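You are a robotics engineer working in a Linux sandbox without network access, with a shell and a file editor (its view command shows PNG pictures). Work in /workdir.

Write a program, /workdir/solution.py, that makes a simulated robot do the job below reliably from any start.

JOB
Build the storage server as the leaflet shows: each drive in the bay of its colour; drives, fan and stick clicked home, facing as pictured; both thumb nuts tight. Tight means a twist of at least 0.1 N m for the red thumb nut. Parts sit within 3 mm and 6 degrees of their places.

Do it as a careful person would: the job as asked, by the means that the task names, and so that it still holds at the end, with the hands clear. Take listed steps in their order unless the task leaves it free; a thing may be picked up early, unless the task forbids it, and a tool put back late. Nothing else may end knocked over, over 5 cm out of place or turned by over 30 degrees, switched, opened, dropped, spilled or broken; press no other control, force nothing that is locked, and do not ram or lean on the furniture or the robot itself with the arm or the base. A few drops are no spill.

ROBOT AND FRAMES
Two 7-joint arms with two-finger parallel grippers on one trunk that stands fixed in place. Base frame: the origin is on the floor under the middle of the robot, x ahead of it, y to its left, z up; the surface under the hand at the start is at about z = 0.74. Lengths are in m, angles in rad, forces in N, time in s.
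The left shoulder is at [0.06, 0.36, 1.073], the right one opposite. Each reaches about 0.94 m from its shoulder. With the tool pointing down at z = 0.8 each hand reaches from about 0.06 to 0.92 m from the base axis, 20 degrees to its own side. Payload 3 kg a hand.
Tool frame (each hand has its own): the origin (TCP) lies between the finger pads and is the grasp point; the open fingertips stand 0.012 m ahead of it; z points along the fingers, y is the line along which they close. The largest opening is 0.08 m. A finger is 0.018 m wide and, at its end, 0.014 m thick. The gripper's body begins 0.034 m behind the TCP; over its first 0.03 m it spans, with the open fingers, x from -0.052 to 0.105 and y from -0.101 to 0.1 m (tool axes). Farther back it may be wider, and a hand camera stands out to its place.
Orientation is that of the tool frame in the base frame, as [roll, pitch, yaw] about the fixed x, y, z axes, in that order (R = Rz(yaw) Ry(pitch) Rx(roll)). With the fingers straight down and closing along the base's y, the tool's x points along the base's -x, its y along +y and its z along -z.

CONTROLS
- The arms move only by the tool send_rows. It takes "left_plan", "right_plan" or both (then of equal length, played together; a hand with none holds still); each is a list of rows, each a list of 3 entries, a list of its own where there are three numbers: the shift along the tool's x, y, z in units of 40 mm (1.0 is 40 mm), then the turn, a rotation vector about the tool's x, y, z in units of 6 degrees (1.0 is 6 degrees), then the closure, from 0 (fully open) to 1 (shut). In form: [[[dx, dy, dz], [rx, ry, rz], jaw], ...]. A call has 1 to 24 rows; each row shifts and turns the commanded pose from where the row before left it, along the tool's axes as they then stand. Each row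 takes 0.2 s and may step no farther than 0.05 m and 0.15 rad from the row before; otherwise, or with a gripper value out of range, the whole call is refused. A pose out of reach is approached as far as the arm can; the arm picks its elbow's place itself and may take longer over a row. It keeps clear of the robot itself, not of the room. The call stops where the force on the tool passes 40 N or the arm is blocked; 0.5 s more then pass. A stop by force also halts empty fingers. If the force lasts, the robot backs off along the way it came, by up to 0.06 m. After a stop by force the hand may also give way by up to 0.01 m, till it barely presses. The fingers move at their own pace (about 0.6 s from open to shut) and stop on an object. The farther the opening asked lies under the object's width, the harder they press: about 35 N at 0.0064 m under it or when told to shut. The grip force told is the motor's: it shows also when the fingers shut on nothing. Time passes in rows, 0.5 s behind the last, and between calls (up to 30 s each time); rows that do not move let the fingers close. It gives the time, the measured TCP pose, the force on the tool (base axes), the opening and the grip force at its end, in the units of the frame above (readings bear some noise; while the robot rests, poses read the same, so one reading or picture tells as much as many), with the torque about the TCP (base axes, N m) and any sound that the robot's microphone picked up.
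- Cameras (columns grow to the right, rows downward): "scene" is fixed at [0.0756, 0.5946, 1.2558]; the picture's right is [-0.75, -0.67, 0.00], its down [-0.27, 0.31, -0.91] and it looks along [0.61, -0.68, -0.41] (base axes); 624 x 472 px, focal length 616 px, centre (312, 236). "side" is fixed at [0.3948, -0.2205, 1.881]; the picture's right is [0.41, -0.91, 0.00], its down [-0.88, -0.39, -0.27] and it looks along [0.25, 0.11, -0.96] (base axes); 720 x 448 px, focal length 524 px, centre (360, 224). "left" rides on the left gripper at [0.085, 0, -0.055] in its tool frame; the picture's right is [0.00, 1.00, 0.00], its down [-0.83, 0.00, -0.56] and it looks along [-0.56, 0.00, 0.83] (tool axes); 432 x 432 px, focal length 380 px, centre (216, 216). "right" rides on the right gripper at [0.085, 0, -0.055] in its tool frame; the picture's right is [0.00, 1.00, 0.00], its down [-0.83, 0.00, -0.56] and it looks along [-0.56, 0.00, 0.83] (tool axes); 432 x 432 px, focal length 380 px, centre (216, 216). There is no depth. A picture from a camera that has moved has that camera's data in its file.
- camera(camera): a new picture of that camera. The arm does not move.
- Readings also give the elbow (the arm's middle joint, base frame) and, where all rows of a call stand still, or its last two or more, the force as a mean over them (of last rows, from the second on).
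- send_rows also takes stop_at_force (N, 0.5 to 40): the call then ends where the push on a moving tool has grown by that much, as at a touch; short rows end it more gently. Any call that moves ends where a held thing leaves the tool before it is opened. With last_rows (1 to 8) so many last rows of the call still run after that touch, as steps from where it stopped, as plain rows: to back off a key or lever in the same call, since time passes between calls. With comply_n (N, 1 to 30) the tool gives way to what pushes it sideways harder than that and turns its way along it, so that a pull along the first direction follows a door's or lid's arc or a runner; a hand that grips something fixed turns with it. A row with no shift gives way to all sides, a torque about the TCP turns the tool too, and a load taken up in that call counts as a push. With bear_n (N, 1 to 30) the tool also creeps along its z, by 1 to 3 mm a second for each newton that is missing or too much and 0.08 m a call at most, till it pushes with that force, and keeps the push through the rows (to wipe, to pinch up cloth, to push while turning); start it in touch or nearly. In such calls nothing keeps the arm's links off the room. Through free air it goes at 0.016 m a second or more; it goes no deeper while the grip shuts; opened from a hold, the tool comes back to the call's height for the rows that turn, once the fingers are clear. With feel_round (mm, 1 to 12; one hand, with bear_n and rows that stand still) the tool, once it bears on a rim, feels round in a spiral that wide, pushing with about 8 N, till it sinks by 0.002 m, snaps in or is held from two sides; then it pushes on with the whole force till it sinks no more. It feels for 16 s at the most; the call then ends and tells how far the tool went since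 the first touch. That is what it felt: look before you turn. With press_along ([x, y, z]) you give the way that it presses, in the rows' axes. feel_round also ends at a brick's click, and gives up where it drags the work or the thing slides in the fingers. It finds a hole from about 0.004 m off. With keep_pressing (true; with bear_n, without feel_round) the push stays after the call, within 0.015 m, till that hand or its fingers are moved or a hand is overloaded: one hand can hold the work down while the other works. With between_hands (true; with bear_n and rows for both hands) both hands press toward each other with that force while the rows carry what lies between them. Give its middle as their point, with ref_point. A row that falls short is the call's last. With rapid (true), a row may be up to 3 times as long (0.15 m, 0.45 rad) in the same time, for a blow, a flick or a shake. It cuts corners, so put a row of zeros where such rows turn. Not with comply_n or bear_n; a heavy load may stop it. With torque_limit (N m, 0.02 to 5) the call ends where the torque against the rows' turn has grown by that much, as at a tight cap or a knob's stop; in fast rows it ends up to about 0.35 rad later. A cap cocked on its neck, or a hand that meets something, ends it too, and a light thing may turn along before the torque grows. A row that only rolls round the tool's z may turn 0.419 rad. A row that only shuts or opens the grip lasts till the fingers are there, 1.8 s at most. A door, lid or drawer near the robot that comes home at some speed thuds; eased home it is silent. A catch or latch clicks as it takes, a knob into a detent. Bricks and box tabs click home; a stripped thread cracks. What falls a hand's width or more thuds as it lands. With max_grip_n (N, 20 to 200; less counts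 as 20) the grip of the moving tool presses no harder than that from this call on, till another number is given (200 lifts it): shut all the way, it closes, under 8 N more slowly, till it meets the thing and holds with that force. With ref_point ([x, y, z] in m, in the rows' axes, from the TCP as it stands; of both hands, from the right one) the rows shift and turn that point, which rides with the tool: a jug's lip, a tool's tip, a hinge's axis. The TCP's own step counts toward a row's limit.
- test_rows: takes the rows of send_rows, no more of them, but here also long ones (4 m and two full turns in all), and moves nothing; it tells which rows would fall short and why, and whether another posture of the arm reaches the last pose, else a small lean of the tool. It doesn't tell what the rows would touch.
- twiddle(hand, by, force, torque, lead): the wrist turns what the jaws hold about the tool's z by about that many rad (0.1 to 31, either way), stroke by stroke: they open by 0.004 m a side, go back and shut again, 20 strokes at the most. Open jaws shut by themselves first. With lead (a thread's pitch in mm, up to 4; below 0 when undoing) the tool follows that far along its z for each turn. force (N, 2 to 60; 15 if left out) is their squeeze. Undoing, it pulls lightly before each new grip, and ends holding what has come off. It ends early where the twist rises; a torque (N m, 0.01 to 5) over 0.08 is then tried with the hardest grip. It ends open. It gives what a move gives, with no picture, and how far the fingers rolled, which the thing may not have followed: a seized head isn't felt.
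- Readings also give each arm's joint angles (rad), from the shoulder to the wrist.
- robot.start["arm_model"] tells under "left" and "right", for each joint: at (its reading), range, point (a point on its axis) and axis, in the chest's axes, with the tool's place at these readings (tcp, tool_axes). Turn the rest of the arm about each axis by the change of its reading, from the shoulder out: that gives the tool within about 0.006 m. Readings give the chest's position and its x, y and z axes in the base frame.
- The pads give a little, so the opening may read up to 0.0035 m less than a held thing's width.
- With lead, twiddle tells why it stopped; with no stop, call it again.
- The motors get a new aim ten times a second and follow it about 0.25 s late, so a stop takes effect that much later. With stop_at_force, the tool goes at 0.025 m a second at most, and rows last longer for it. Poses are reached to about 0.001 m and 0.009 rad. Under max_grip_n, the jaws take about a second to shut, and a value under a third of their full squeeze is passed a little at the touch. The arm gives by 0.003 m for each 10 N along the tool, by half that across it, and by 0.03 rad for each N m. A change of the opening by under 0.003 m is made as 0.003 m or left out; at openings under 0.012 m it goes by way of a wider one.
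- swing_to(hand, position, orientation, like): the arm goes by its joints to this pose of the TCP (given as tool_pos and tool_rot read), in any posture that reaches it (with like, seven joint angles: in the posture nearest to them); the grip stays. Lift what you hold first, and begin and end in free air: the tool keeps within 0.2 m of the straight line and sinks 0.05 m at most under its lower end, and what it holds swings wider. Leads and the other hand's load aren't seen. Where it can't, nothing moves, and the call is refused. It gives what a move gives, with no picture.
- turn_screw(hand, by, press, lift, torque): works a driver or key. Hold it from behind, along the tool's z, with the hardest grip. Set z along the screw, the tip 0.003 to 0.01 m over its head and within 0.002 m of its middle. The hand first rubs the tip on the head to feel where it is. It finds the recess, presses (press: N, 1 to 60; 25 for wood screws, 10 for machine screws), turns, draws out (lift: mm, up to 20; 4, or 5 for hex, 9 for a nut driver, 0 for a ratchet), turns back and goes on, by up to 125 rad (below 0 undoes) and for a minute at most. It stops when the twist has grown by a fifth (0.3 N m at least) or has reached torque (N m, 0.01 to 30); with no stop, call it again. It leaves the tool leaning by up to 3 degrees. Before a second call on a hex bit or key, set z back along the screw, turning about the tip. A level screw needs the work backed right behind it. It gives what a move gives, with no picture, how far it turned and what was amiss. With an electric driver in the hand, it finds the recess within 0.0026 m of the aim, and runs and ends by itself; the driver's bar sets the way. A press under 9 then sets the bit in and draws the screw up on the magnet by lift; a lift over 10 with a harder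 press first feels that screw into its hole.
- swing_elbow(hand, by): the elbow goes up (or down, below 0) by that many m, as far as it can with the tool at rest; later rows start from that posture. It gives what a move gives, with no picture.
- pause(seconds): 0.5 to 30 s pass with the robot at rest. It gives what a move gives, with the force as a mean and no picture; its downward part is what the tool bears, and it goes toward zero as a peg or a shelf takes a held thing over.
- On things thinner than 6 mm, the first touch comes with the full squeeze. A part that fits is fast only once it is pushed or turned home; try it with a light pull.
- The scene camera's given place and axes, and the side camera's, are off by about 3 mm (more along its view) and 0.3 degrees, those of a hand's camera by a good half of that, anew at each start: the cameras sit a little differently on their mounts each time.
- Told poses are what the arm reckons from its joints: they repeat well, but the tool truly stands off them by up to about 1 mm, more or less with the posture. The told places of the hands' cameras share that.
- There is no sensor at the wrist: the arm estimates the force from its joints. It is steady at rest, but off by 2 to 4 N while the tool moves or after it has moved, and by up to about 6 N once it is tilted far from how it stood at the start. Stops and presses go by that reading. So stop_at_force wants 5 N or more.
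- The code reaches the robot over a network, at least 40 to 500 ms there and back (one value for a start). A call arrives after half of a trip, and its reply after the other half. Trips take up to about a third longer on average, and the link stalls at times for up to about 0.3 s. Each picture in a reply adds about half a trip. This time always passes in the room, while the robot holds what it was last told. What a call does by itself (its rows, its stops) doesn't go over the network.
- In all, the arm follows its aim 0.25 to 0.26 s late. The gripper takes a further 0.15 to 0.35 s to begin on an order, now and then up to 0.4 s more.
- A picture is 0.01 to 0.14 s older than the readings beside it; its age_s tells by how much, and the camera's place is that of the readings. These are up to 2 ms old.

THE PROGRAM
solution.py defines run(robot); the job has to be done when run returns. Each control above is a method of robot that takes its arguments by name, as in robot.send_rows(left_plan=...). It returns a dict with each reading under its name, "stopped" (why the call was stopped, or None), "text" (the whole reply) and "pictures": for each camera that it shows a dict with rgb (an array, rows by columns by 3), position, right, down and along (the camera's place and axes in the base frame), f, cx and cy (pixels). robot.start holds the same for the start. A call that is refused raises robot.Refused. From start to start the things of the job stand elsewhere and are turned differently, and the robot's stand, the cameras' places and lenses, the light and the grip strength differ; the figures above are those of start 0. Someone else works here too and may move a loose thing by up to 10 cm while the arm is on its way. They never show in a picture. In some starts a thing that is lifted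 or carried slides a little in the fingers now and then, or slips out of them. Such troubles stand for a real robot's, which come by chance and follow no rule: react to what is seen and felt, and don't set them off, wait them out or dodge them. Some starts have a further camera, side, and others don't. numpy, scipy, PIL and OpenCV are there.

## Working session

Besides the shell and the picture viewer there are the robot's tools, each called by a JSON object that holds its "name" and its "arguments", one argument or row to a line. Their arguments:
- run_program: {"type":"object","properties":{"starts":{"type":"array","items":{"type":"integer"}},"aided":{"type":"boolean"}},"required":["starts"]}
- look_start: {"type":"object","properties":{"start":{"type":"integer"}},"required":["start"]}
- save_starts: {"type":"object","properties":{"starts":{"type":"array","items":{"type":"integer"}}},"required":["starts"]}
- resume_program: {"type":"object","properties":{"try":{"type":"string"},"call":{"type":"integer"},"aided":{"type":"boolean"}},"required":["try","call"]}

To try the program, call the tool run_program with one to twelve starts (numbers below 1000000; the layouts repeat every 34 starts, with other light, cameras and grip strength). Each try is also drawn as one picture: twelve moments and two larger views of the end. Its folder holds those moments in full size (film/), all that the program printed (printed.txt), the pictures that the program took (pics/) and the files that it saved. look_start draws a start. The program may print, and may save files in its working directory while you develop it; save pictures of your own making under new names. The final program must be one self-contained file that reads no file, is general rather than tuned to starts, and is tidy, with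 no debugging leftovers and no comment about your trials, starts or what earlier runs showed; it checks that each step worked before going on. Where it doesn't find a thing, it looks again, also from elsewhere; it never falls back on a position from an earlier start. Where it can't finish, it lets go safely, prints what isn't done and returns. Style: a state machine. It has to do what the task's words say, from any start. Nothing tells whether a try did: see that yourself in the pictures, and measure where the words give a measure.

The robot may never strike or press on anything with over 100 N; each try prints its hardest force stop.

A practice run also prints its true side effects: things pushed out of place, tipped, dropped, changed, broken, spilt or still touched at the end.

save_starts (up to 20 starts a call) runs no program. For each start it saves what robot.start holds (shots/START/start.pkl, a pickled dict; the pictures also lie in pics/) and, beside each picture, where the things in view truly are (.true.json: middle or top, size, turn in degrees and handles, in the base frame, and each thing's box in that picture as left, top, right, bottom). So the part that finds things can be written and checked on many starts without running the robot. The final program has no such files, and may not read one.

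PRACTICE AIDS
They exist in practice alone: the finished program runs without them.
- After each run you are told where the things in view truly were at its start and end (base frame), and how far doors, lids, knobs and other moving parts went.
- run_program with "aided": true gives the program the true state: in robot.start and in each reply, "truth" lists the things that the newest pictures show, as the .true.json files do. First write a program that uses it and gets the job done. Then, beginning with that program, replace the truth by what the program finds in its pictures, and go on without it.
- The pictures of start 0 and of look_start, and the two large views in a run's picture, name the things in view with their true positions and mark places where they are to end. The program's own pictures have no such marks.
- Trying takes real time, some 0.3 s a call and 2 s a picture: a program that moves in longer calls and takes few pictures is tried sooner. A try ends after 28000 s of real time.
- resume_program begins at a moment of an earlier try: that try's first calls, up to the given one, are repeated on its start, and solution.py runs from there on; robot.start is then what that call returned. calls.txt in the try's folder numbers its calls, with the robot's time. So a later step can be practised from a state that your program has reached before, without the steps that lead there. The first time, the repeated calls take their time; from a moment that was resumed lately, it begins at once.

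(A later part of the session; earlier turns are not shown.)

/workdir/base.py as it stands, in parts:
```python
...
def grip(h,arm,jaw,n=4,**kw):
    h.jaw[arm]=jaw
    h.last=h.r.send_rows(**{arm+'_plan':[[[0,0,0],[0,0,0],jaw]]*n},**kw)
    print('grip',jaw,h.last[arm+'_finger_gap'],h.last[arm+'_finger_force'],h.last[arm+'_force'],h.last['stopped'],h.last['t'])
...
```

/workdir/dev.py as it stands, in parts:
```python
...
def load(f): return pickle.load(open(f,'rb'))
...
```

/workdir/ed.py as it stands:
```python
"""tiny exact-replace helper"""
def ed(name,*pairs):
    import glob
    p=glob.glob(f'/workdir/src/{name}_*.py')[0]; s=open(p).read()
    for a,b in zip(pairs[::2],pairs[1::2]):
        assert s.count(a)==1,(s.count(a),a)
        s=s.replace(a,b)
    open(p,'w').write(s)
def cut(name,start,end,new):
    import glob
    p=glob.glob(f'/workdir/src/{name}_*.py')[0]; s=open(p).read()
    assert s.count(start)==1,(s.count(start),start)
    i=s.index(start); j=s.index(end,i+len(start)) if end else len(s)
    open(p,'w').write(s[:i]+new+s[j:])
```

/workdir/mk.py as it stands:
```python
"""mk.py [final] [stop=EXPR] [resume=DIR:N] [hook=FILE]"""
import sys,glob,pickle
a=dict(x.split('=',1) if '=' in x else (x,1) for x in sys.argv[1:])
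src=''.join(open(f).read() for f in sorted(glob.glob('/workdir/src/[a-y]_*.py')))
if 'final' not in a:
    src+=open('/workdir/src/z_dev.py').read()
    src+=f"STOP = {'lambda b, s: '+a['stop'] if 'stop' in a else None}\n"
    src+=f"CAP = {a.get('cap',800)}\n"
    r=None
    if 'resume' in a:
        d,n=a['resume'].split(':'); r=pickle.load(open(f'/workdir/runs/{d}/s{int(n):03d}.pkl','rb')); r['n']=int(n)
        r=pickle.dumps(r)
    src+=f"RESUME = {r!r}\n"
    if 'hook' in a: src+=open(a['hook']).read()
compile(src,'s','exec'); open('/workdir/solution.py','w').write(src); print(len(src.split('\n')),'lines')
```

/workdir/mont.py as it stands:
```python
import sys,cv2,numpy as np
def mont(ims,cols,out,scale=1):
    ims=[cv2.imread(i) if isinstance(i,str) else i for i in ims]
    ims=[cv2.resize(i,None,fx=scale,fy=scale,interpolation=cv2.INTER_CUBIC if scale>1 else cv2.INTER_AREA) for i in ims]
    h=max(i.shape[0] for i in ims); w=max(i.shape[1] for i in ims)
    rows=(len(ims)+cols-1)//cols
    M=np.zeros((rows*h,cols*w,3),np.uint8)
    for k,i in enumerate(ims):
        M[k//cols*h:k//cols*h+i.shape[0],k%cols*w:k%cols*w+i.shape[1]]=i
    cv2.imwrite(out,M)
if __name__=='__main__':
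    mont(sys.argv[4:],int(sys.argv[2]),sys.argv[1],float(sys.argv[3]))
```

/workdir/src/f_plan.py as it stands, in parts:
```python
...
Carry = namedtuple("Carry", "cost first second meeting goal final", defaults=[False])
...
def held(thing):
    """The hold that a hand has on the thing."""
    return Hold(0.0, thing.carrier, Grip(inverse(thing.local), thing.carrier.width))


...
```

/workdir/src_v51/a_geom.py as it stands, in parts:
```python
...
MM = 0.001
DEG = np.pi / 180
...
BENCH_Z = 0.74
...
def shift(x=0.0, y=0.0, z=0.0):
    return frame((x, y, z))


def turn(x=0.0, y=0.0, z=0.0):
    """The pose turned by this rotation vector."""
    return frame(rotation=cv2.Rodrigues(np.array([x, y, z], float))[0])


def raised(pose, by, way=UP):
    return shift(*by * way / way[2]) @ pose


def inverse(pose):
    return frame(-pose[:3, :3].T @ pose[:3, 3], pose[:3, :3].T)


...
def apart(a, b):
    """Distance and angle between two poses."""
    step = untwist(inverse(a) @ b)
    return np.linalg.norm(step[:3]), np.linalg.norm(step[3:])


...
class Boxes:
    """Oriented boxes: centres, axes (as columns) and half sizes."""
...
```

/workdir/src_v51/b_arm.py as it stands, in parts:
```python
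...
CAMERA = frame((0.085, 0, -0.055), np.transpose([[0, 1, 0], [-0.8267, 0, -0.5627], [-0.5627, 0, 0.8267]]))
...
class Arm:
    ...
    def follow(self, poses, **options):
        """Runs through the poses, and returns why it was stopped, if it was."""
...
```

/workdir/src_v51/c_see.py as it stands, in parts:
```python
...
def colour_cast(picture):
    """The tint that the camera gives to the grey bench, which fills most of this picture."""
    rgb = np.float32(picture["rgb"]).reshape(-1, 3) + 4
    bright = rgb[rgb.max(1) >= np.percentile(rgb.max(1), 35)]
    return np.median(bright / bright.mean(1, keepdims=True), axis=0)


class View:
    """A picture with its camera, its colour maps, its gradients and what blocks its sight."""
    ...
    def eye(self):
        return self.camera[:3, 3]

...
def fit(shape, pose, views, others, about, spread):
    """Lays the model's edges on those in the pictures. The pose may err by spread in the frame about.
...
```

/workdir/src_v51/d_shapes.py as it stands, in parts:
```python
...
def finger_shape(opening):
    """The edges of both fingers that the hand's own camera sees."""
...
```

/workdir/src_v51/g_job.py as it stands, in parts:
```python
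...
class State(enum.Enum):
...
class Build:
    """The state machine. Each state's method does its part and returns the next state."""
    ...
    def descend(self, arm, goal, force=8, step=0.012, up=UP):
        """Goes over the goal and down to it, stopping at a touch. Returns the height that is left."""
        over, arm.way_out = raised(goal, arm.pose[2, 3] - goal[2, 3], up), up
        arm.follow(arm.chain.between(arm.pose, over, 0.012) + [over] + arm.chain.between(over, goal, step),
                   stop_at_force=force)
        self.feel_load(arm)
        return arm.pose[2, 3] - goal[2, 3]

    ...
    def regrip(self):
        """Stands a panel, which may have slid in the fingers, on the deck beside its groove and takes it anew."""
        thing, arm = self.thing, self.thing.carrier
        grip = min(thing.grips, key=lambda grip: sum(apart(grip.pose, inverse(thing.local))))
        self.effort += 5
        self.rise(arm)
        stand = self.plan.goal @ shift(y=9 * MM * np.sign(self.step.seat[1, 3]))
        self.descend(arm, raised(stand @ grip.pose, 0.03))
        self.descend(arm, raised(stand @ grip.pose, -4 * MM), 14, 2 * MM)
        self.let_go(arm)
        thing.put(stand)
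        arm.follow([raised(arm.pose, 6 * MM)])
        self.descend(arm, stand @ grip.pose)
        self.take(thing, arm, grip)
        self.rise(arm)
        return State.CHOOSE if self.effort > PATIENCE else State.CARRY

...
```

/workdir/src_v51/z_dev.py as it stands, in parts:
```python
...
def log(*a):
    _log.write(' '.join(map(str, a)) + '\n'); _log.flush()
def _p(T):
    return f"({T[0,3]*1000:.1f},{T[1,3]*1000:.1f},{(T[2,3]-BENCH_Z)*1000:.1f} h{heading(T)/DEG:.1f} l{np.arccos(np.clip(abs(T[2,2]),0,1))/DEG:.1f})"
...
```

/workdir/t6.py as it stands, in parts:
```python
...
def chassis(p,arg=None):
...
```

View /workdir/runs/065_start1165/film.png

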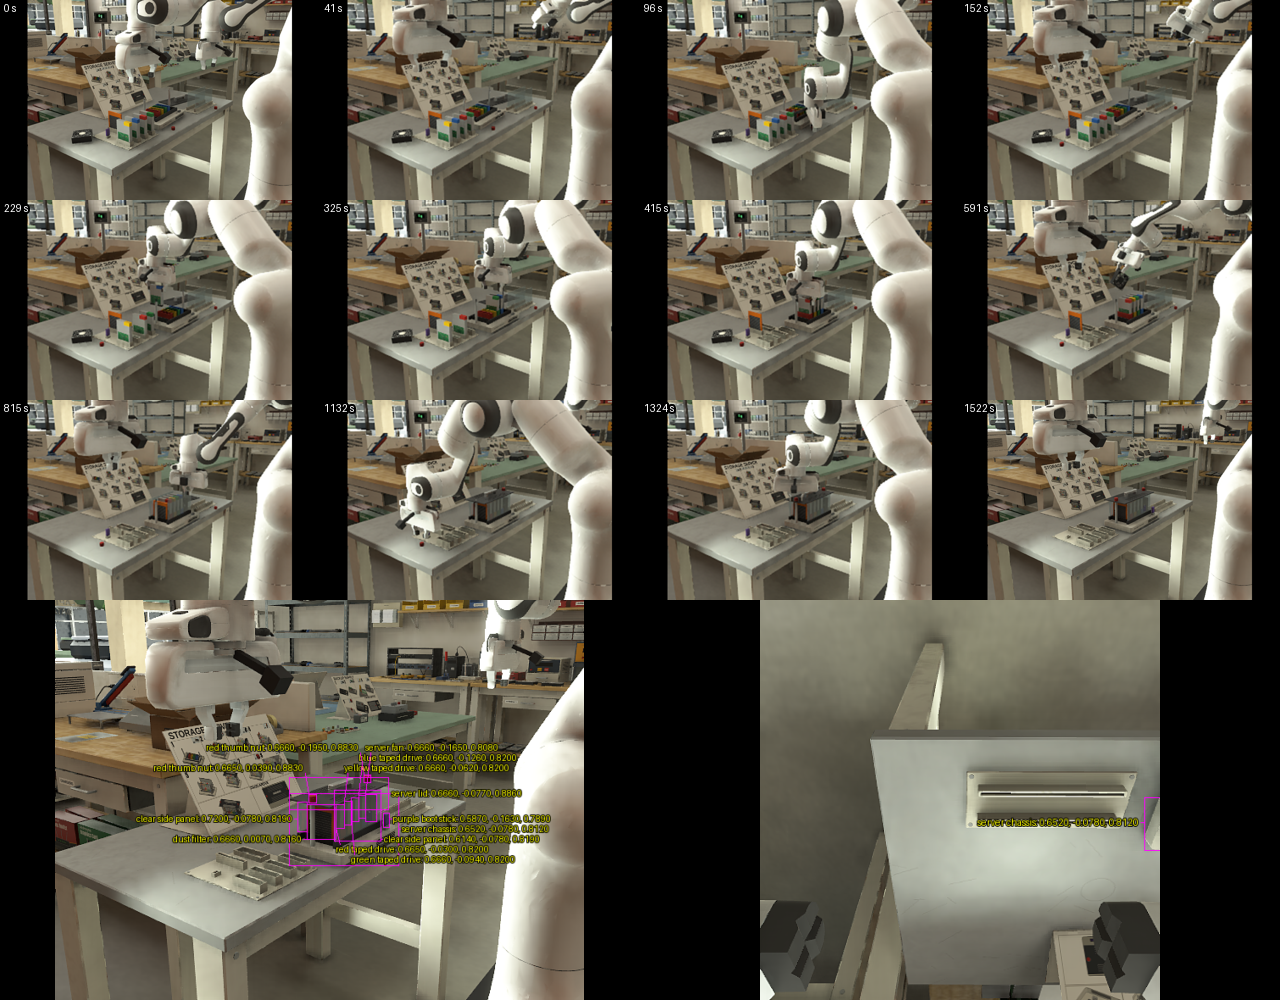

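```bash
cd /workdir && python - <<'E'
import cv2,glob,numpy as np
def stick(f):
    im=cv2.imread(f); hsv=cv2.cvtColor(im,cv2.COLOR_BGR2HSV)
    m=((hsv[...,0]>122)&(hsv[...,0]<145)&(hsv[...,1]>90)&(hsv[...,2]>40)).astype(np.uint8)
    n,l,s,c=cv2.connectedComponentsWithStats(m)
    if n<2: return None
    k=1+s[1:,4].argmax(); x,y=map(int,c[k]); r=int(max(s[k,2],s[k,3])*0.9)+10
    p=cv2.copyMakeBorder(im,200,200,200,200,0)[y+200-r:y+200+r,x+200-r:x+200+r]
    p=cv2.resize(p,(250,250),interpolation=cv2.INTER_CUBIC); p=(255*(p/255.)**0.65).astype(np.uint8)
    cv2.putText(p,f[14:18]+' '+f[-13:-4],(2,14),0,0.45,(0,255,255),1); return p
rows=[]
for st in (1165,1166,1164):
    fs=sorted(glob.glob(f'runs/065_start{st}/pics/*.png'))
    fs=[f for f in fs if 'left' in f or 'right' in f][-(12 if st==1165 else 6):]
    ims=[stick(f) for f in fs]; ims=[i if i is not None else np.zeros((250,250,3),np.uint8) for i in ims]
    for k in range(0,len(ims),6): rows.append(np.hstack(ims[k:k+6]))
cv2.imwrite('tmp/a.png',np.vstack(rows))
ims=[cv2.imread(f'runs/065_start1168/pics/{n}_right.png') for n in (239,242,253,256,258,264)]
cv2.imwrite('tmp/b.png',np.vstack([np.hstack(ims[:3]),np.hstack(ims[3:])]))
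E
ls tmp/*leaf* pics 2>/dev/null | head -20; sed -n 223,245p runs/065_start1168/calls.txt | tr '\n' ';'
```

```text
pics:
223 620.6 s send_rows;224 623.4 s send_rows;225 623.5 s camera;226 629.9 s send_rows;227 632.8 s send_rows;228 638.6 s send_rows;229 641.9 s send_rows;230 643.3 s send_rows;231 644.1 s send_rows;232 646.1 s send_rows;233 647.3 s send_rows;234 648.7 s send_rows;235 651.1 s send_rows;236 655.9 s send_rows;237 661.1 s send_rows;238 661.2 s camera;239 663.3 s send_rows;240 663.4 s camera;241 666.1 s send_rows;242 667.5 s send_rows;243 669.0 s send_rows;244 671.4 s send_rows;245 677.3 s send_rows;
```

View /workdir/tmp/a.png

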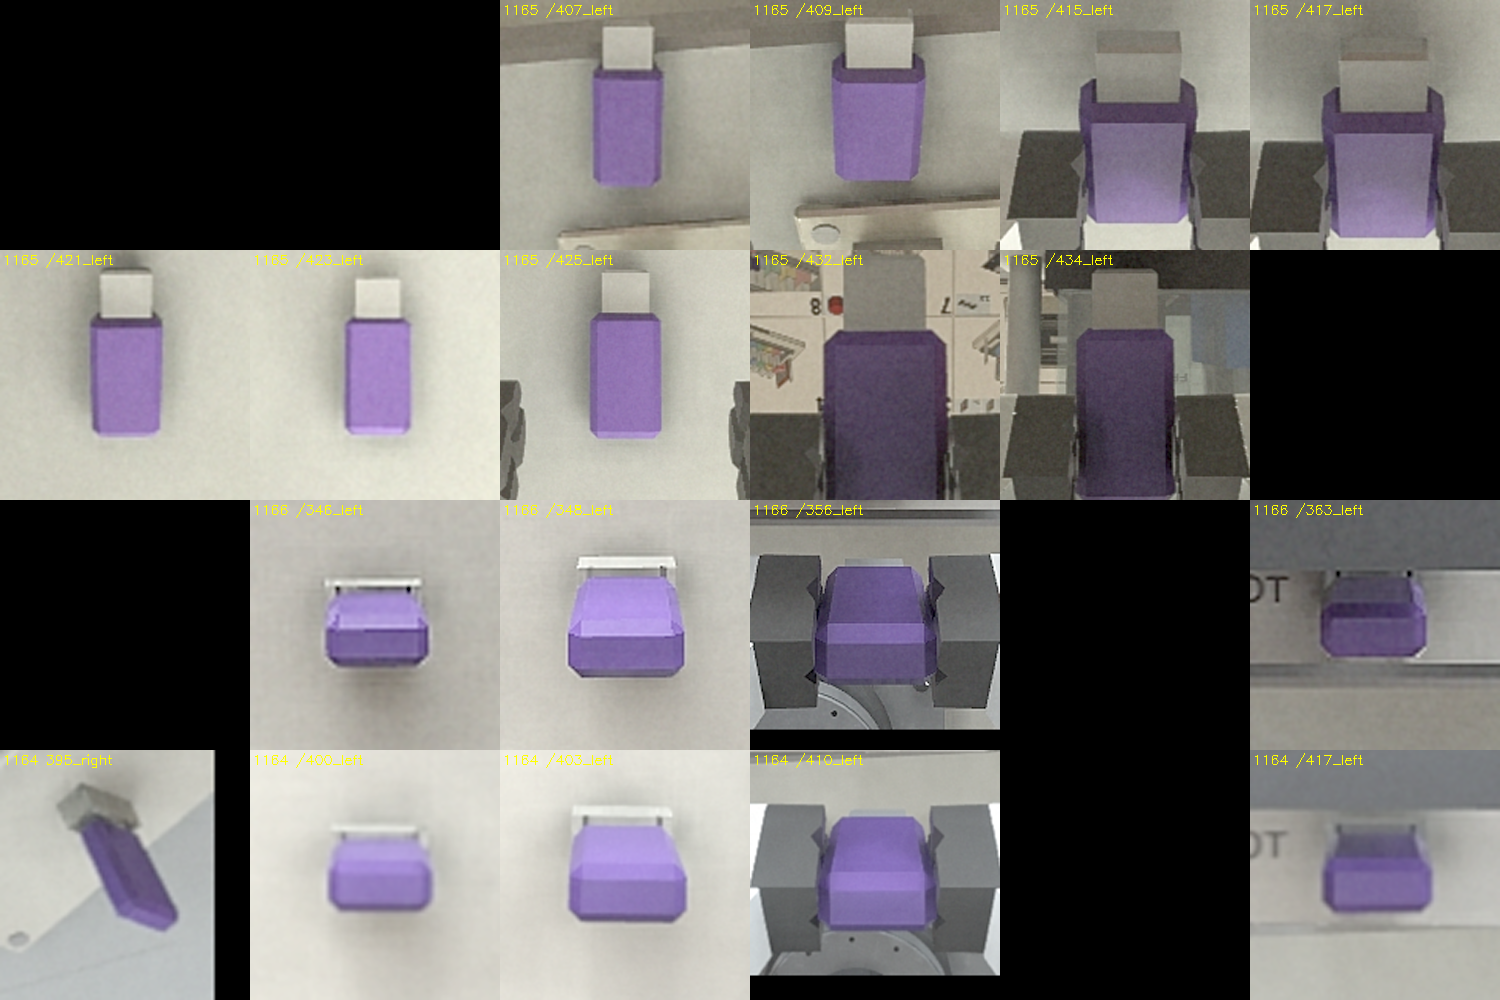

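View /workdir/tmp/b.png

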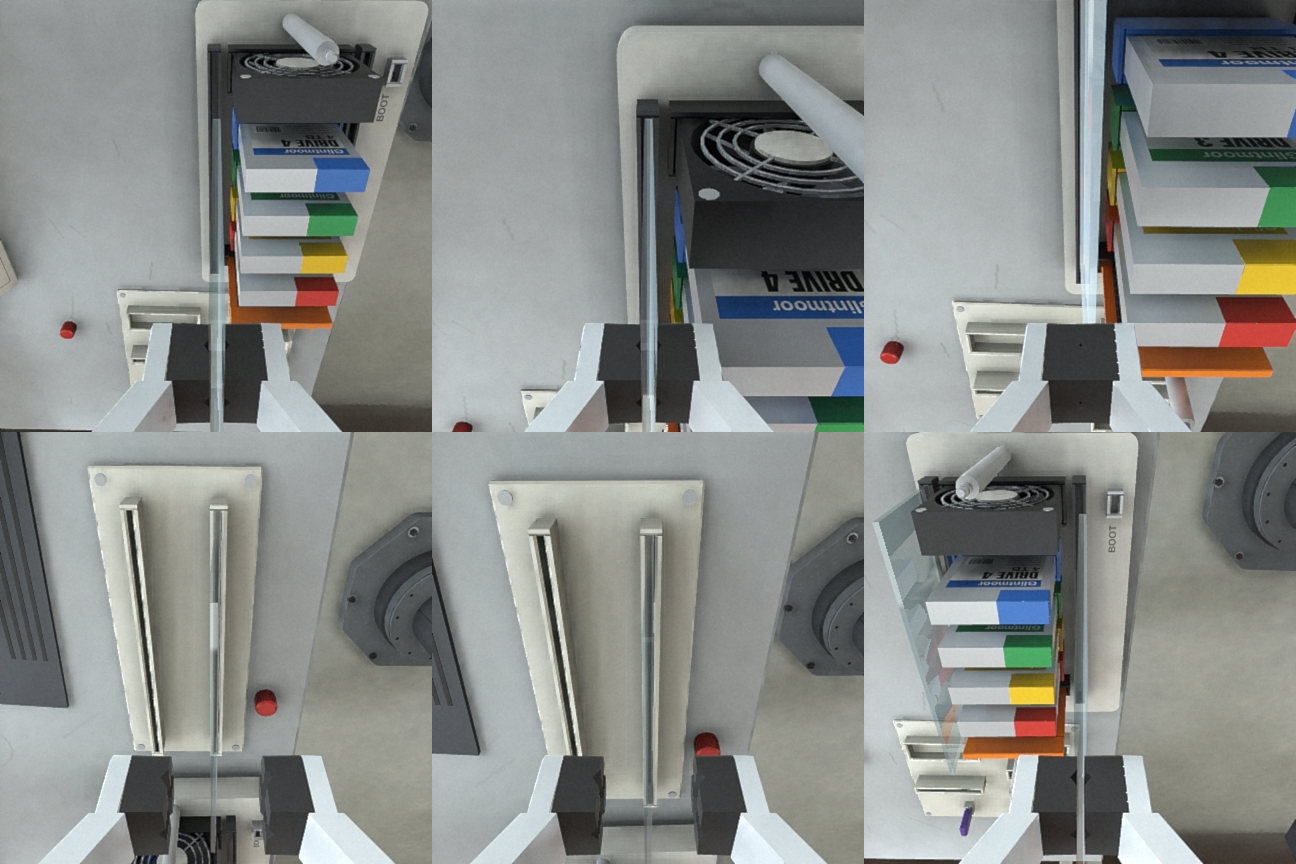

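```bash
cd /workdir && python - <<'E'
from ed import *
ed('g','''        arm.follow([raised(arm.pose, 6 * MM)])
        self.descend(arm, stand @ grip.pose)
''','''        arm.follow([raised(stand @ grip.pose, 6 * MM)])
        self.descend(arm, stand @ grip.pose)
''')
E
cat > tmp/mkh.py <<'E'
from dev import *
p=json.load(open('runs/065_start1168/pics/015_right.json')); p['rgb']=cv2.imread('runs/065_start1168/pics/015_right.png')[...,::-1].copy()
c=colour_cast(p); f,_=fit(finger_shape(0.05),np.eye(4),[View(p,CAMERA,Boxes(),c)],Boxes(),CAMERA,[1.5*MM,1.5*MM,3*MM]+[0.01*DEG]*3)
open('h14.py','w').write(f'''
_ch0 = Build.choose
def _ch1(self):
    Build.choose = _ch0
    w = self.world; arm = w.arms[1]
    for t in w.things:
        if t.carrier is None: t.local = shift(-0.05, 0.1) @ t.local
    w.chassis.local = shift(0.619, -0.033, BENCH_Z) @ turn(z=-88 * DEG)
    arm.camera_offset, arm.cast = shift(*{(-f[:3,3]).tolist()}), np.float32({c.tolist()})
    th = [p for p in w.panels if p.carrier is None][0]; goal = w.chassis.pose @ self.steps[7].seat
    g = min(th.grips, key=lambda g: sum(apart(goal @ g.pose, arm.pose)))
    th.origin = th.pose; th.carrier, th.local = arm, inverse(g.pose); arm.width, arm.opening = 0.003, 0.0
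    self.thing, self.step = th, self.steps[7]; self.step.misses = 1
    self.plan = Carry(0, held(th), None, None, goal, True)
    log('tool', _p(arm.pose), 'nominal', _p(goal @ g.pose))
    return State.REGRIP
Build.choose = _ch1
''')
E
PYTHONPATH=$PYTHONPATH:. python tmp/mkh.py && python mk.py resume=057_start1154:226 hook=h14.py "stop=b.steps[7].done or s=='survey'" cap=45
```

```text
2620 lines
```

{"name": "resume_program", "arguments": {
  "try": "065_start1168",
  "call": 226
}}

```text
start 1168: the program ran to its end; ended at 695 s after 24 calls; force stops 0; side effects: none; picture: runs/066_start1168/film.png
truly, at the start (base frame, m): server chassis middle [0.717, -0.003, 0.812], turned 20.0 degrees; dust filter middle [0.725, 0.245, 0.792], turned -90.0 degrees; clear side panel middle [0.586, -0.32, 0.795], turned -90.0 degrees; clear side panel middle [0.634, -0.32, 0.795], turned -90.0 degrees; server lid middle [0.758, -0.386, 0.754], turned 86.0 degrees; red taped drive middle [0.61, 0.211, 0.794], turned -90.0 degrees; yellow taped drive middle [0.61, 0.305, 0.794], turned -90.0 degrees; green taped drive middle [0.61, 0.164, 0.794], turned -90.0 degrees; blue taped drive middle [0.61, 0.258, 0.794], turned -90.0 degrees; server fan middle [0.581, 0.381, 0.755], turned 90.0 degrees; red thumb nut middle [0.545, -0.264, 0.747], turned 103.0 degrees; red thumb nut middle [0.846, 0.209, 0.747], turned 89.0 degrees; purple boot stick middle [0.71, 0.305, 0.765], turned -90.0 degrees; leaflet middle [0.998, -0.073, 0.873], turned -87.0 degrees
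truly, at the end (base frame, m): server chassis middle [0.605, -0.033, 0.812], turned -88.0 degrees; dust filter middle [0.616, 0.053, 0.816], turned -88.0 degrees; clear side panel middle [0.568, -0.035, 0.819], turned -88.0 degrees; clear side panel middle [0.671, -0.031, 0.819], turned -88.0 degrees; server lid middle [0.758, -0.386, 0.754], turned 86.0 degrees; red taped drive middle [0.617, 0.015, 0.82], turned -88.0 degrees; yellow taped drive middle [0.619, -0.017, 0.82], turned -88.0 degrees; green taped drive middle [0.62, -0.049, 0.82], turned -88.0 degrees; blue taped drive middle [0.621, -0.081, 0.82], turned -88.0 degrees; server fan middle [0.623, -0.119, 0.808], turned -88.0 degrees; red thumb nut middle [0.545, -0.264, 0.747], turned 103.0 degrees; red thumb nut middle [0.846, 0.209, 0.747], turned 89.0 degrees; purple boot stick middle [0.71, 0.305, 0.765], turned -90.0 degrees; leaflet middle [0.998, -0.073, 0.873], turned -87.0 degrees
```

```bash
cd /workdir && cut -c1-170 runs/066_start1168/log.txt | sed 's/ J \[.*//' | head -60; python mk.py final
```

```text
tool (569.5,-107.8,155.3 h-87.6 l0.1) nominal (568.5,-106.8,122.3 h-88.0 l0.0)
REGRIP side panel
   #227 t633 r 11  p[ 569.3 -107.3  269.5] F[-1.1  1.9 -2.4] gap2.0/41 
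   #228 t639 r 12 {'stop_at_force': 8} p[ 559.7 -107.1  152.4] F[0.9 1.8 1.4] gap2.0/40 
   #229 t642 r 20 {'stop_at_force': 14} p[ 560.2 -107.5  140.9] F[-0.6  1.7 -0.1] gap2.0/40 stopped in row 13 (right hand): the force on the tool changed by as much as wa
   #230 t644 r 2  p[ 559.3 -108.2  140.8] F[-0.3  2.4 -1.1] gap13.0/0 
   #231 t645 r 1  p[ 559.3 -106.4  128. ] F[0.6 2.8 2.4] gap13.0/0 
   #232 t646 r 3 {'stop_at_force': 8} p[ 559.6 -107.2  122.5] F[1.9 1.2 1.6] gap13.0/0 
   #233 t647 r 2  p[ 559.6 -107.2  122.5] F[1.8 1.1 1.7] gap3.0/41 
   #234 t650 r 13  p[ 560.4 -107.3  269.7] F[-0.1  1.9 -2.7] gap3.0/41 
CARRY side panel
   #235 t651 r 1  p[ 568.9 -107.1  268.6] F[-2.3  1.6 -0.6] gap3.0/41 
   #236 picture right
      gauge side panel 0.0  (566.5,-35.0,173.8 h-88.0 l0.0) d[0. 0. 0.][ 0. -0.  0.] 0.0s
      refine chassis 0.5  (619.9,-33.2,0.9 h-87.8 l0.0) d[0.3 0.9 0.9][ 0.  -0.   0.2] 0.2s
   #237 t658 r 13 {'stop_at_force': 8} p[ 568.5 -107.1  145.7] F[-0.5  2.   1.6] gap3.0/41 
   #238 picture right
      gauge side panel 0.0  (565.6,-35.2,51.1 h-87.9 l0.0) d[0. 0. 0.][-0. -0.  0.] 0.0s
      refine chassis 0.5  (619.8,-33.2,0.2 h-87.8 l0.1) d[-0.1 -0.1 -0.6][-0.   0.1  0. ] 0.1s
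INSERT side panel
   #239 t663 r 24 {'stop_at_force': 20} p[ 568.7 -115.7  143.5] F[-0.9  3.5 -1.4] gap3.0/41 
   #240 t669 r 24 {'stop_at_force': 20} p[ 569.6 -121.2  133.9] F[-0.6  8.8  2. ] gap3.0/40 
   #241 t673 r 19 {'stop_at_force': 20} p[ 569.  -110.1  127.1] F[0.6 4.5 0.9] gap3.0/41 
   #242 t675 r 6 {'stop_at_force': 9} p[ 570.3 -108.   123.9] F[-2.2  2.1  7.3] gap3.0/41 
   #243 t677 r 2  p[ 570.2 -108.   123.9] F[-1.4  1.3 -0.4] gap13.0/0 
   #244 t679 r 9  p[ 569.7 -109.2  182.6] F[-0.5  3.7 -1.1] gap13.0/0 
TAMP side panel
   #245 t683 r 17  p[ 450.4 -501.4  378. ] F[-0.4  3.3 -1. ] gap13.0/0 
   #246 t688 l 20  p[568.1 -35.6 187.8] F[-1.8 -0.2  3.2] gap0.0/30 
   #247 t690 l 6 {'stop_at_force': 8} p[566.2 -35.4 147.7] F[-2.4 -0.9  1.3] gap0.0/30 
   #248 t693 l 10 {'stop_at_force': 14} p[567.1 -35.  141.9] F[-5.7  3.6 11.5] gap0.0/30 
   #249 t695 l 8  p[566.9 -34.7 182.2] F[ 0.1 -0.3 -0.3] gap0.0/31 
CHECK side panel
   #250 picture left
      refine chassis 0.54  (621.4,-30.4,2.9 h-87.7 l0.0) d[-2.7  1.7  2.7][ 0.  -0.1  0.1] 0.1s
CHOOSE 
END done=8 real 79s cpu 2s sim 695s
2504 lines
```

```bash
cd /workdir && python mk.py final && diff final_v51.py solution.py; cp solution.py final_v52.py; cp -r src src_v52; python wrap.py left; tail -5 solution.py
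```

```text
2504 lines
2410c2410
<         arm.follow([raised(arm.pose, 6 * MM)])
---
>         arm.follow([raised(stand @ grip.pose, 6 * MM)])
        return State.DONE


def run(robot):
    Build(robot).run()
```

{"name": "run_program", "arguments": {
  "starts": [1170,1171,1172,1173,1174,1175,1176,1177,1178,1179]
}}

```text
start 1170: the program ran to its end; ended at 1255 s after 338 calls; force stops 0; side effects: none; picture: runs/067_start1170/film.png
truly, at the start (base frame, m): server chassis middle [0.728, -0.041, 0.812], turned -85.0 degrees; dust filter middle [0.725, 0.245, 0.792], turned -90.0 degrees; clear side panel middle [0.586, -0.32, 0.795], turned -90.0 degrees; clear side panel middle [0.634, -0.32, 0.795], turned -90.0 degrees; server lid middle [0.789, -0.357, 0.754], turned 74.0 degrees; red taped drive middle [0.61, 0.211, 0.794], turned -90.0 degrees; yellow taped drive middle [0.61, 0.305, 0.794], turned -90.0 degrees; green taped drive middle [0.61, 0.164, 0.794], turned -90.0 degrees; blue taped drive middle [0.61, 0.258, 0.794], turned -90.0 degrees; server fan middle [0.827, 0.153, 0.752], turned -10.0 degrees; red thumb nut middle [0.565, -0.147, 0.747], turned -124.0 degrees; red thumb nut middle [0.53, -0.316, 0.747], turned 80.0 degrees; purple boot stick middle [0.71, 0.305, 0.765], turned -90.0 degrees
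truly, at the end (base frame, m): server chassis middle [0.604, -0.029, 0.812], turned -89.0 degrees; dust filter middle [0.617, 0.056, 0.816], turned -89.0 degrees; clear side panel middle [0.564, -0.03, 0.819], turned -89.0 degrees; clear side panel middle [0.67, -0.028, 0.819], turned -89.0 degrees; server lid middle [0.618, -0.029, 0.886], turned 91.0 degrees; red taped drive middle [0.617, 0.019, 0.82], turned -89.0 degrees; yellow taped drive middle [0.618, -0.013, 0.82], turned -88.0 degrees; green taped drive middle [0.618, -0.045, 0.82], turned -89.0 degrees; blue taped drive middle [0.619, -0.077, 0.82], turned -89.0 degrees; server fan middle [0.62, -0.116, 0.808], turned -89.0 degrees; red thumb nut middle [0.616, 0.088, 0.883], turned -136.0 degrees; red thumb nut middle [0.62, -0.146, 0.883], turned 69.0 degrees; purple boot stick middle [0.541, -0.116, 0.789], turned -88.0 degrees
truly, parts that move: shipping carton right flap turns from 0 (shut) to 200 (open) degrees: 150 at the start, 150 to 150 on the way, 150 at the end
The server is built.

start 1171: the program ran to its end; ended at 1503 s after 407 calls; force stops 0; side effects: none; picture: runs/067_start1171/film.png
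truly, at the start (base frame, m): server chassis middle [0.737, -0.163, 0.812], turned -175.0 degrees; dust filter middle [0.725, 0.145, 0.792], turned -90.0 degrees; clear side panel middle [0.586, -0.42, 0.795], turned -90.0 degrees; clear side panel middle [0.634, -0.42, 0.795], turned -90.0 degrees; server lid middle [0.789, -0.423, 0.754], turned -103.0 degrees; red taped drive middle [0.61, 0.111, 0.794], turned -90.0 degrees; yellow taped drive middle [0.61, 0.205, 0.794], turned -90.0 degrees; green taped drive middle [0.61, 0.064, 0.794], turned -90.0 degrees; blue taped drive middle [0.61, 0.158, 0.794], turned -90.0 degrees; server fan middle [0.577, -0.016, 0.752], turned 173.0 degrees; red thumb nut middle [0.683, -0.008, 0.747], turned 12.0 degrees; red thumb nut middle [0.67, -0.37, 0.747], turned -161.0 degrees; purple boot stick middle [0.71, 0.205, 0.765], turned -90.0 degrees
truly, at the end (base frame, m): server chassis middle [0.596, -0.129, 0.812], turned -91.0 degrees; dust filter middle [0.612, -0.044, 0.817], turned -91.0 degrees; clear side panel middle [0.559, -0.129, 0.819], turned -91.0 degrees; clear side panel middle [0.661, -0.13, 0.819], turned -91.0 degrees; server lid middle [0.611, -0.13, 0.886], turned -91.0 degrees; red taped drive middle [0.611, -0.081, 0.82], turned -91.0 degrees; yellow taped drive middle [0.61, -0.113, 0.82], turned -91.0 degrees; green taped drive middle [0.61, -0.145, 0.82], turned -91.0 degrees; blue taped drive middle [0.609, -0.177, 0.82], turned -91.0 degrees; server fan middle [0.609, -0.216, 0.808], turned -91.0 degrees; red thumb nut middle [0.608, -0.246, 0.883], turned 28.0 degrees; red thumb nut middle [0.612, -0.012, 0.883], turned -180.0 degrees; purple boot stick middle [0.531, -0.214, 0.789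], turned -91.0 degrees
truly, parts that move: shipping carton right flap turns from 0 (shut) to 200 (open) degrees: 150 at the start, 150 to 150 on the way, 150 at the end
The server is built.

start 1172: the program ran to its end; ended at 1216 s after 325 calls; force stops 0; side effects: none; picture: runs/067_start1172/film.png
truly, at the start (base frame, m): server chassis middle [0.79, -0.085, 0.812], turned 59.0 degrees; dust filter middle [0.775, 0.195, 0.792], turned -90.0 degrees; clear side panel middle [0.636, -0.37, 0.795], turned -90.0 degrees; clear side panel middle [0.684, -0.37, 0.795], turned -90.0 degrees; server lid middle [0.796, -0.449, 0.754], turned 84.0 degrees; red taped drive middle [0.66, 0.161, 0.794], turned -90.0 degrees; yellow taped drive middle [0.66, 0.255, 0.794], turned -90.0 degrees; green taped drive middle [0.66, 0.114, 0.794], turned -90.0 degrees; blue taped drive middle [0.66, 0.208, 0.794], turned -90.0 degrees; server fan middle [0.775, 0.13, 0.784], turned -90.0 degrees; red thumb nut middle [0.877, 0.122, 0.747], turned 161.0 degrees; red thumb nut middle [0.598, -0.416, 0.747], turned 121.0 degrees; purple boot stick middle [0.76, 0.255, 0.765], turned -90.0 degrees
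truly, at the end (base frame, m): server chassis middle [0.653, -0.081, 0.812], turned -88.0 degrees; dust filter middle [0.665, 0.005, 0.816], turned -88.0 degrees; clear side panel middle [0.613, -0.083, 0.819], turned -88.0 degrees; clear side panel middle [0.722, -0.079, 0.819], turned -88.0 degrees; server lid middle [0.667, -0.081, 0.886], turned 92.0 degrees; red taped drive middle [0.665, -0.032, 0.82], turned -88.0 degrees; yellow taped drive middle [0.667, -0.064, 0.82], turned -88.0 degrees; green taped drive middle [0.668, -0.096, 0.82], turned -88.0 degrees; blue taped drive middle [0.669, -0.128, 0.82], turned -88.0 degrees; server fan middle [0.67, -0.167, 0.808], turned -88.0 degrees; red thumb nut middle [0.663, 0.037, 0.883], turned 147.0 degrees; red thumb nut middle [0.672, -0.197, 0.883], turned 109.0 degrees; purple boot stick middle [0.592, -0.168, 0.789], turned -88.0 degrees
The server is built.

start 1173: the program ran to its end; ended at 1403 s after 390 calls; force stops 1, the hardest at 40 N; side effects: none; picture: runs/067_start1173/film.png
truly, at the start (base frame, m): server chassis middle [0.753, -0.174, 0.812], turned 171.0 degrees; dust filter middle [0.775, 0.095, 0.792], turned -90.0 degrees; clear side panel middle [0.636, -0.47, 0.795], turned -90.0 degrees; clear side panel middle [0.684, -0.47, 0.795], turned -90.0 degrees; server lid middle [0.823, -0.546, 0.754], turned 99.0 degrees; red taped drive middle [0.66, 0.061, 0.794], turned -90.0 degrees; yellow taped drive middle [0.66, 0.155, 0.794], turned -90.0 degrees; green taped drive middle [0.66, 0.014, 0.794], turned -90.0 degrees; blue taped drive middle [0.66, 0.108, 0.794], turned -90.0 degrees; server fan middle [0.668, 0.239, 0.755], turned 90.0 degrees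; red thumb nut middle [0.882, -0.329, 0.747], turned -138.0 degrees; red thumb nut middle [0.578, -0.145, 0.747], turned 46.0 degrees; purple boot stick middle [0.76, 0.155, 0.765], turned -90.0 degrees
truly, at the end (base frame, m): server chassis middle [0.651, -0.18, 0.812], turned -92.0 degrees; dust filter middle [0.669, -0.095, 0.816], turned -92.0 degrees; clear side panel middle [0.61, -0.178, 0.819], turned -92.0 degrees; clear side panel middle [0.716, -0.183, 0.819], turned -92.0 degrees; server lid middle [0.665, -0.18, 0.886], turned 88.0 degrees; red taped drive middle [0.667, -0.132, 0.82], turned -92.0 degrees; yellow taped drive middle [0.665, -0.164, 0.82], turned -92.0 degrees; green taped drive middle [0.664, -0.196, 0.82], turned -93.0 degrees; blue taped drive middle [0.663, -0.228, 0.82], turned -93.0 degrees; server fan middle [0.661, -0.267, 0.808], turned -92.0 degrees; red thumb nut middle [0.66, -0.297, 0.883], turned -158.0 degrees; red thumb nut middle [0.67, -0.063, 0.883], turned 27.0 degrees; purple boot stick middle [0.583, -0.262, 0.789], turned -93.0 degrees
truly, parts that move: shipping carton right flap turns from 0 (shut) to 200 (open) degrees: 150 at the start, 150 to 150 on the way, 150 at the end
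The server is built.

start 1174: the program ran to its end; ended at 1719 s after 455 calls; force stops 1, the hardest at 40 N; side effects: none; picture: runs/067_start1174/film.png
truly, at the start (base frame, m): server chassis middle [0.798, -0.132, 0.812], turned -81.0 degrees; dust filter middle [0.775, 0.145, 0.792], turned -90.0 degrees; clear side panel middle [0.636, -0.42, 0.795], turned -90.0 degrees; clear side panel middle [0.684, -0.42, 0.795], turned -90.0 degrees; server lid middle [0.9, -0.482, 0.754], turned 142.0 degrees; red taped drive middle [0.66, 0.111, 0.794], turned -90.0 degrees; yellow taped drive middle [0.66, 0.205, 0.794], turned -90.0 degrees; green taped drive middle [0.66, 0.064, 0.794], turned -90.0 degrees; blue taped drive middle [0.66, 0.158, 0.794], turned -90.0 degrees; server fan middle [0.622, -0.127, 0.752], turned -50.0 degrees; red thumb nut middle [0.619, -0.004, 0.747], turned -24.0 degrees; red thumb nut middle [0.641, -0.054, 0.747], turned 25.0 degrees; purple boot stick middle [0.76, 0.205, 0.765], turned -90.0 degrees
truly, at the end (base frame, m): server chassis middle [0.65, -0.132, 0.812], turned -87.0 degrees; dust filter middle [0.659, -0.047, 0.816], turned -87.0 degrees; clear side panel middle [0.609, -0.135, 0.819], turned -87.0 degrees; clear side panel middle [0.718, -0.129, 0.819], turned -87.0 degrees; server lid middle [0.664, -0.131, 0.886], turned 93.0 degrees; red taped drive middle [0.661, -0.083, 0.82], turned -87.0 degrees; yellow taped drive middle [0.663, -0.115, 0.82], turned -87.0 degrees; green taped drive middle [0.665, -0.147, 0.82], turned -87.0 degrees; blue taped drive middle [0.666, -0.179, 0.82], turned -87.0 degrees; server fan middle [0.668, -0.218, 0.808], turned -87.0 degrees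; red thumb nut middle [0.658, -0.015, 0.883], turned -37.0 degrees; red thumb nut middle [0.67, -0.248, 0.883], turned 84.0 degrees; purple boot stick middle [0.59, -0.22, 0.789], turned -87.0 degrees
truly, parts that move: shipping carton right flap turns from 0 (shut) to 200 (open) degrees: 150 at the start, 150 to 150 on the way, 150 at the end
PICK: the red drive is stuck
CARRY: the red drive slipped out
CARRY: the red drive slipped out
The server is built.

start 1175: the program ran to its end; ended at 1528 s after 413 calls; force stops 0; side effects: none; picture: runs/067_start1175/film.png
truly, at the start (base frame, m): server chassis middle [0.734, -0.096, 0.812], turned -103.0 degrees; dust filter middle [0.725, 0.195, 0.792], turned -90.0 degrees; clear side panel middle [0.586, -0.37, 0.795], turned -90.0 degrees; clear side panel middle [0.634, -0.37, 0.795], turned -90.0 degrees; server lid middle [0.774, -0.391, 0.754], turned 96.0 degrees; red taped drive middle [0.61, 0.161, 0.794], turned -90.0 degrees; yellow taped drive middle [0.61, 0.255, 0.794], turned -90.0 degrees; green taped drive middle [0.61, 0.114, 0.794], turned -90.0 degrees; blue taped drive middle [0.61, 0.208, 0.794], turned -90.0 degrees; server fan middle [0.807, 0.223, 0.755], turned 0.0 degrees; red thumb nut middle [0.598, -0.184, 0.747], turned -19.0 degrees; red thumb nut middle [0.548, -0.202, 0.747], turned -115.0 degrees; purple boot stick middle [0.71, 0.255, 0.765], turned -90.0 degrees; leaflet middle [0.985, -0.048, 0.873], turned -90.0 degrees
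truly, at the end (base frame, m): server chassis middle [0.601, -0.08, 0.812], turned -91.0 degrees; dust filter middle [0.617, 0.005, 0.816], turned -91.0 degrees; clear side panel middle [0.564, -0.08, 0.819], turned -91.0 degrees; clear side panel middle [0.67, -0.081, 0.819], turned -91.0 degrees; server lid middle [0.616, -0.08, 0.886], turned 89.0 degrees; red taped drive middle [0.616, -0.032, 0.82], turned -91.0 degrees; yellow taped drive middle [0.616, -0.064, 0.82], turned -91.0 degrees; green taped drive middle [0.615, -0.096, 0.82], turned -91.0 degrees; blue taped drive middle [0.615, -0.128, 0.82], turned -91.0 degrees; server fan middle [0.614, -0.167, 0.808], turned -91.0 degrees; red thumb nut middle [0.614, -0.197, 0.883], turned -3.0 degrees; red thumb nut middle [0.617, 0.037, 0.883], turned -132.0 degrees; purple boot stick middle [0.536, -0.164, 0.789], turned -91.0 degrees
CARRY: the blue drive slipped out
INSERT: the fan did not reach its place
INSERT: the fan did not reach its place
INSERT: the fan did not reach its place
The server is built.

start 1176: the program ran to its end; ended at 1356 s after 347 calls; force stops 0; side effects: none; picture: runs/067_start1176/film.png
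truly, at the start (base frame, m): server chassis middle [0.67, -0.123, 0.812], turned -103.0 degrees; dust filter middle [0.725, 0.145, 0.792], turned -90.0 degrees; clear side panel middle [0.586, -0.42, 0.795], turned -90.0 degrees; clear side panel middle [0.634, -0.42, 0.795], turned -90.0 degrees; server lid middle [0.906, -0.515, 0.754], turned 18.0 degrees; red taped drive middle [0.61, 0.111, 0.794], turned -90.0 degrees; yellow taped drive middle [0.61, 0.205, 0.794], turned -90.0 degrees; green taped drive middle [0.61, 0.064, 0.794], turned -90.0 degrees; blue taped drive middle [0.61, 0.158, 0.794], turned -90.0 degrees; server fan middle [0.61, 0.263, 0.755], turned 90.0 degrees; red thumb nut middle [0.796, 0.129, 0.747], turned 99.0 degrees; red thumb nut middle [0.534, -0.253, 0.747], turned -178.0 degrees; purple boot stick middle [0.71, 0.205, 0.765], turned -90.0 degrees; leaflet middle [0.94, -0.055, 0.873], turned -92.0 degrees
truly, at the end (base frame, m): server chassis middle [0.603, -0.128, 0.812], turned -90.0 degrees; dust filter middle [0.618, -0.043, 0.816], turned -90.0 degrees; clear side panel middle [0.566, -0.128, 0.819], turned -90.0 degrees; clear side panel middle [0.672, -0.128, 0.819], turned -90.0 degrees; server lid middle [0.617, -0.127, 0.886], turned -90.0 degrees; red taped drive middle [0.617, -0.08, 0.82], turned -90.0 degrees; yellow taped drive middle [0.617, -0.112, 0.82], turned -90.0 degrees; green taped drive middle [0.617, -0.144, 0.82], turned -90.0 degrees; blue taped drive middle [0.617, -0.176, 0.82], turned -90.0 degrees; server fan middle [0.617, -0.215, 0.808], turned -90.0 degrees; red thumb nut middle [0.617, -0.011, 0.883], turned 86.0 degrees; red thumb nut middle [0.617, -0.245, 0.883], turned -133.0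 degrees; purple boot stick middle [0.539, -0.213, 0.789], turned -90.0 degrees
truly, parts that move: shipping carton right flap turns from 0 (shut) to 200 (open) degrees: 150 at the start, 150 to 150 on the way, 150 at the end
CARRY: the lid slipped out
The server is built.

start 1177: the program ran to its end; ended at 1448 s after 392 calls; force stops 0; side effects: none; picture: runs/067_start1177/film.png
truly, at the start (base frame, m): server chassis middle [0.755, -0.063, 0.812], turned -100.0 degrees; dust filter middle [0.775, 0.195, 0.792], turned -90.0 degrees; clear side panel middle [0.636, -0.37, 0.795], turned -90.0 degrees; clear side panel middle [0.684, -0.37, 0.795], turned -90.0 degrees; server lid middle [0.822, -0.377, 0.754], turned -85.0 degrees; red taped drive middle [0.66, 0.161, 0.794], turned -90.0 degrees; yellow taped drive middle [0.66, 0.255, 0.794], turned -90.0 degrees; green taped drive middle [0.66, 0.114, 0.794], turned -90.0 degrees; blue taped drive middle [0.66, 0.208, 0.794], turned -90.0 degrees; server fan middle [0.888, 0.224, 0.752], turned -128.0 degrees; red thumb nut middle [0.604, -0.067, 0.747], turned 53.0 degrees; red thumb nut middle [0.892, -0.118, 0.747], turned -8.0 degrees; purple boot stick middle [0.76, 0.255, 0.765], turned -90.0 degrees
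truly, at the end (base frame, m): server chassis middle [0.654, -0.076, 0.812], turned -90.0 degrees; dust filter middle [0.669, 0.008, 0.816], turned -91.0 degrees; clear side panel middle [0.616, -0.076, 0.819], turned -90.0 degrees; clear side panel middle [0.719, -0.077, 0.819], turned -90.0 degrees; server lid middle [0.668, -0.076, 0.886], turned -90.0 degrees; red taped drive middle [0.668, -0.028, 0.82], turned -90.0 degrees; yellow taped drive middle [0.668, -0.06, 0.82], turned -90.0 degrees; green taped drive middle [0.667, -0.092, 0.82], turned -90.0 degrees; blue taped drive middle [0.667, -0.124, 0.82], turned -90.0 degrees; server fan middle [0.667, -0.163, 0.808], turned -91.0 degrees; red thumb nut middle [0.669, 0.041, 0.883], turned 38.0 degrees; red thumb nut middle [0.667, -0.193, 0.883], turned 61.0 degrees; purple boot stick middle [0.588, -0.161, 0.789], turned -90.0 degrees
truly, parts that move: shipping carton right flap turns from 0 (shut) to 200 (open) degrees: 150 at the start, 150 to 150 on the way, 150 at the end
The server is built.

start 1178: the program ran to its end; ended at 1391 s after 363 calls; force stops 0; side effects: none; picture: runs/067_start1178/film.png
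truly, at the start (base frame, m): server chassis middle [0.768, -0.08, 0.812], turned -90.0 degrees; dust filter middle [0.775, 0.195, 0.792], turned -90.0 degrees; clear side panel middle [0.636, -0.37, 0.795], turned -90.0 degrees; clear side panel middle [0.684, -0.37, 0.795], turned -90.0 degrees; server lid middle [0.821, -0.437, 0.754], turned -71.0 degrees; red taped drive middle [0.66, 0.161, 0.794], turned -90.0 degrees; yellow taped drive middle [0.66, 0.255, 0.794], turned -90.0 degrees; green taped drive middle [0.66, 0.114, 0.794], turned -90.0 degrees; blue taped drive middle [0.66, 0.208, 0.794], turned -90.0 degrees; server fan middle [0.626, 0.038, 0.752], turned 77.0 degrees; red thumb nut middle [0.895, -0.216, 0.747], turned -131.0 degrees; red thumb nut middle [0.625, -0.15, 0.747], turned 166.0 degrees; purple boot stick middle [0.76, 0.255, 0.765], turned -90.0 degrees
truly, at the end (base frame, m): server chassis middle [0.649, -0.08, 0.812], turned -92.0 degrees; dust filter middle [0.667, 0.005, 0.816], turned -92.0 degrees; clear side panel middle [0.612, -0.079, 0.819], turned -92.0 degrees; clear side panel middle [0.716, -0.082, 0.819], turned -92.0 degrees; server lid middle [0.663, -0.08, 0.886], turned -92.0 degrees; red taped drive middle [0.665, -0.032, 0.82], turned -92.0 degrees; yellow taped drive middle [0.664, -0.064, 0.82], turned -92.0 degrees; green taped drive middle [0.663, -0.096, 0.82], turned -92.0 degrees; blue taped drive middle [0.662, -0.128, 0.82], turned -92.0 degrees; server fan middle [0.66, -0.167, 0.808], turned -92.0 degrees; red thumb nut middle [0.659, -0.197, 0.883], turned 32.0 degrees; red thumb nut middle [0.667, 0.037, 0.883], turned 155.0 degrees; purple boot stick middle [0.581, -0.162, 0.789], turned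 -92.0 degrees
The server is built.

start 1179: the program ran to its end; ended at 1507 s after 363 calls; force stops 0; side effects: none; picture: runs/067_start1179/film.png
truly, at the start (base frame, m): server chassis middle [0.805, -0.115, 0.812], turned -78.0 degrees; dust filter middle [0.775, 0.145, 0.792], turned -90.0 degrees; clear side panel middle [0.636, -0.42, 0.795], turned -90.0 degrees; clear side panel middle [0.684, -0.42, 0.795], turned -90.0 degrees; server lid middle [0.927, -0.49, 0.754], turned 39.0 degrees; red taped drive middle [0.66, 0.111, 0.794], turned -90.0 degrees; yellow taped drive middle [0.66, 0.205, 0.794], turned -90.0 degrees; green taped drive middle [0.66, 0.064, 0.794], turned -90.0 degrees; blue taped drive middle [0.66, 0.158, 0.794], turned -90.0 degrees; server fan middle [0.623, 0.271, 0.755], turned 91.0 degrees; red thumb nut middle [0.618, -0.014, 0.747], turned -152.0 degrees; red thumb nut middle [0.655, -0.229, 0.747], turned 2.0 degrees; purple boot stick middle [0.76, 0.205, 0.765], turned -90.0 degrees
truly, at the end (base frame, m): server chassis middle [0.65, -0.134, 0.812], turned -90.0 degrees; dust filter middle [0.665, -0.05, 0.816], turned -90.0 degrees; clear side panel middle [0.61, -0.134, 0.819], turned -90.0 degrees; clear side panel middle [0.719, -0.135, 0.819], turned -90.0 degrees; server lid middle [0.665, -0.135, 0.886], turned 90.0 degrees; red taped drive middle [0.665, -0.087, 0.82], turned -90.0 degrees; yellow taped drive middle [0.664, -0.119, 0.82], turned -90.0 degrees; green taped drive middle [0.664, -0.151, 0.82], turned -91.0 degrees; blue taped drive middle [0.664, -0.183, 0.82], turned -90.0 degrees; server fan middle [0.664, -0.222, 0.808], turned -91.0 degrees; red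 thumb nut middle [0.663, -0.252, 0.883], turned -105.0 degrees; red thumb nut middle [0.665, -0.018, 0.883], turned -11.0 degrees; purple boot stick middle [0.585, -0.219, 0.789], turned -91.0 degrees
truly, parts that move: shipping carton right flap turns from 0 (shut) to 200 (open) degrees: 150 at the start, 150 to 150 on the way, 150 at the end
INSERT: the fan did not reach its place
The server is built.
```

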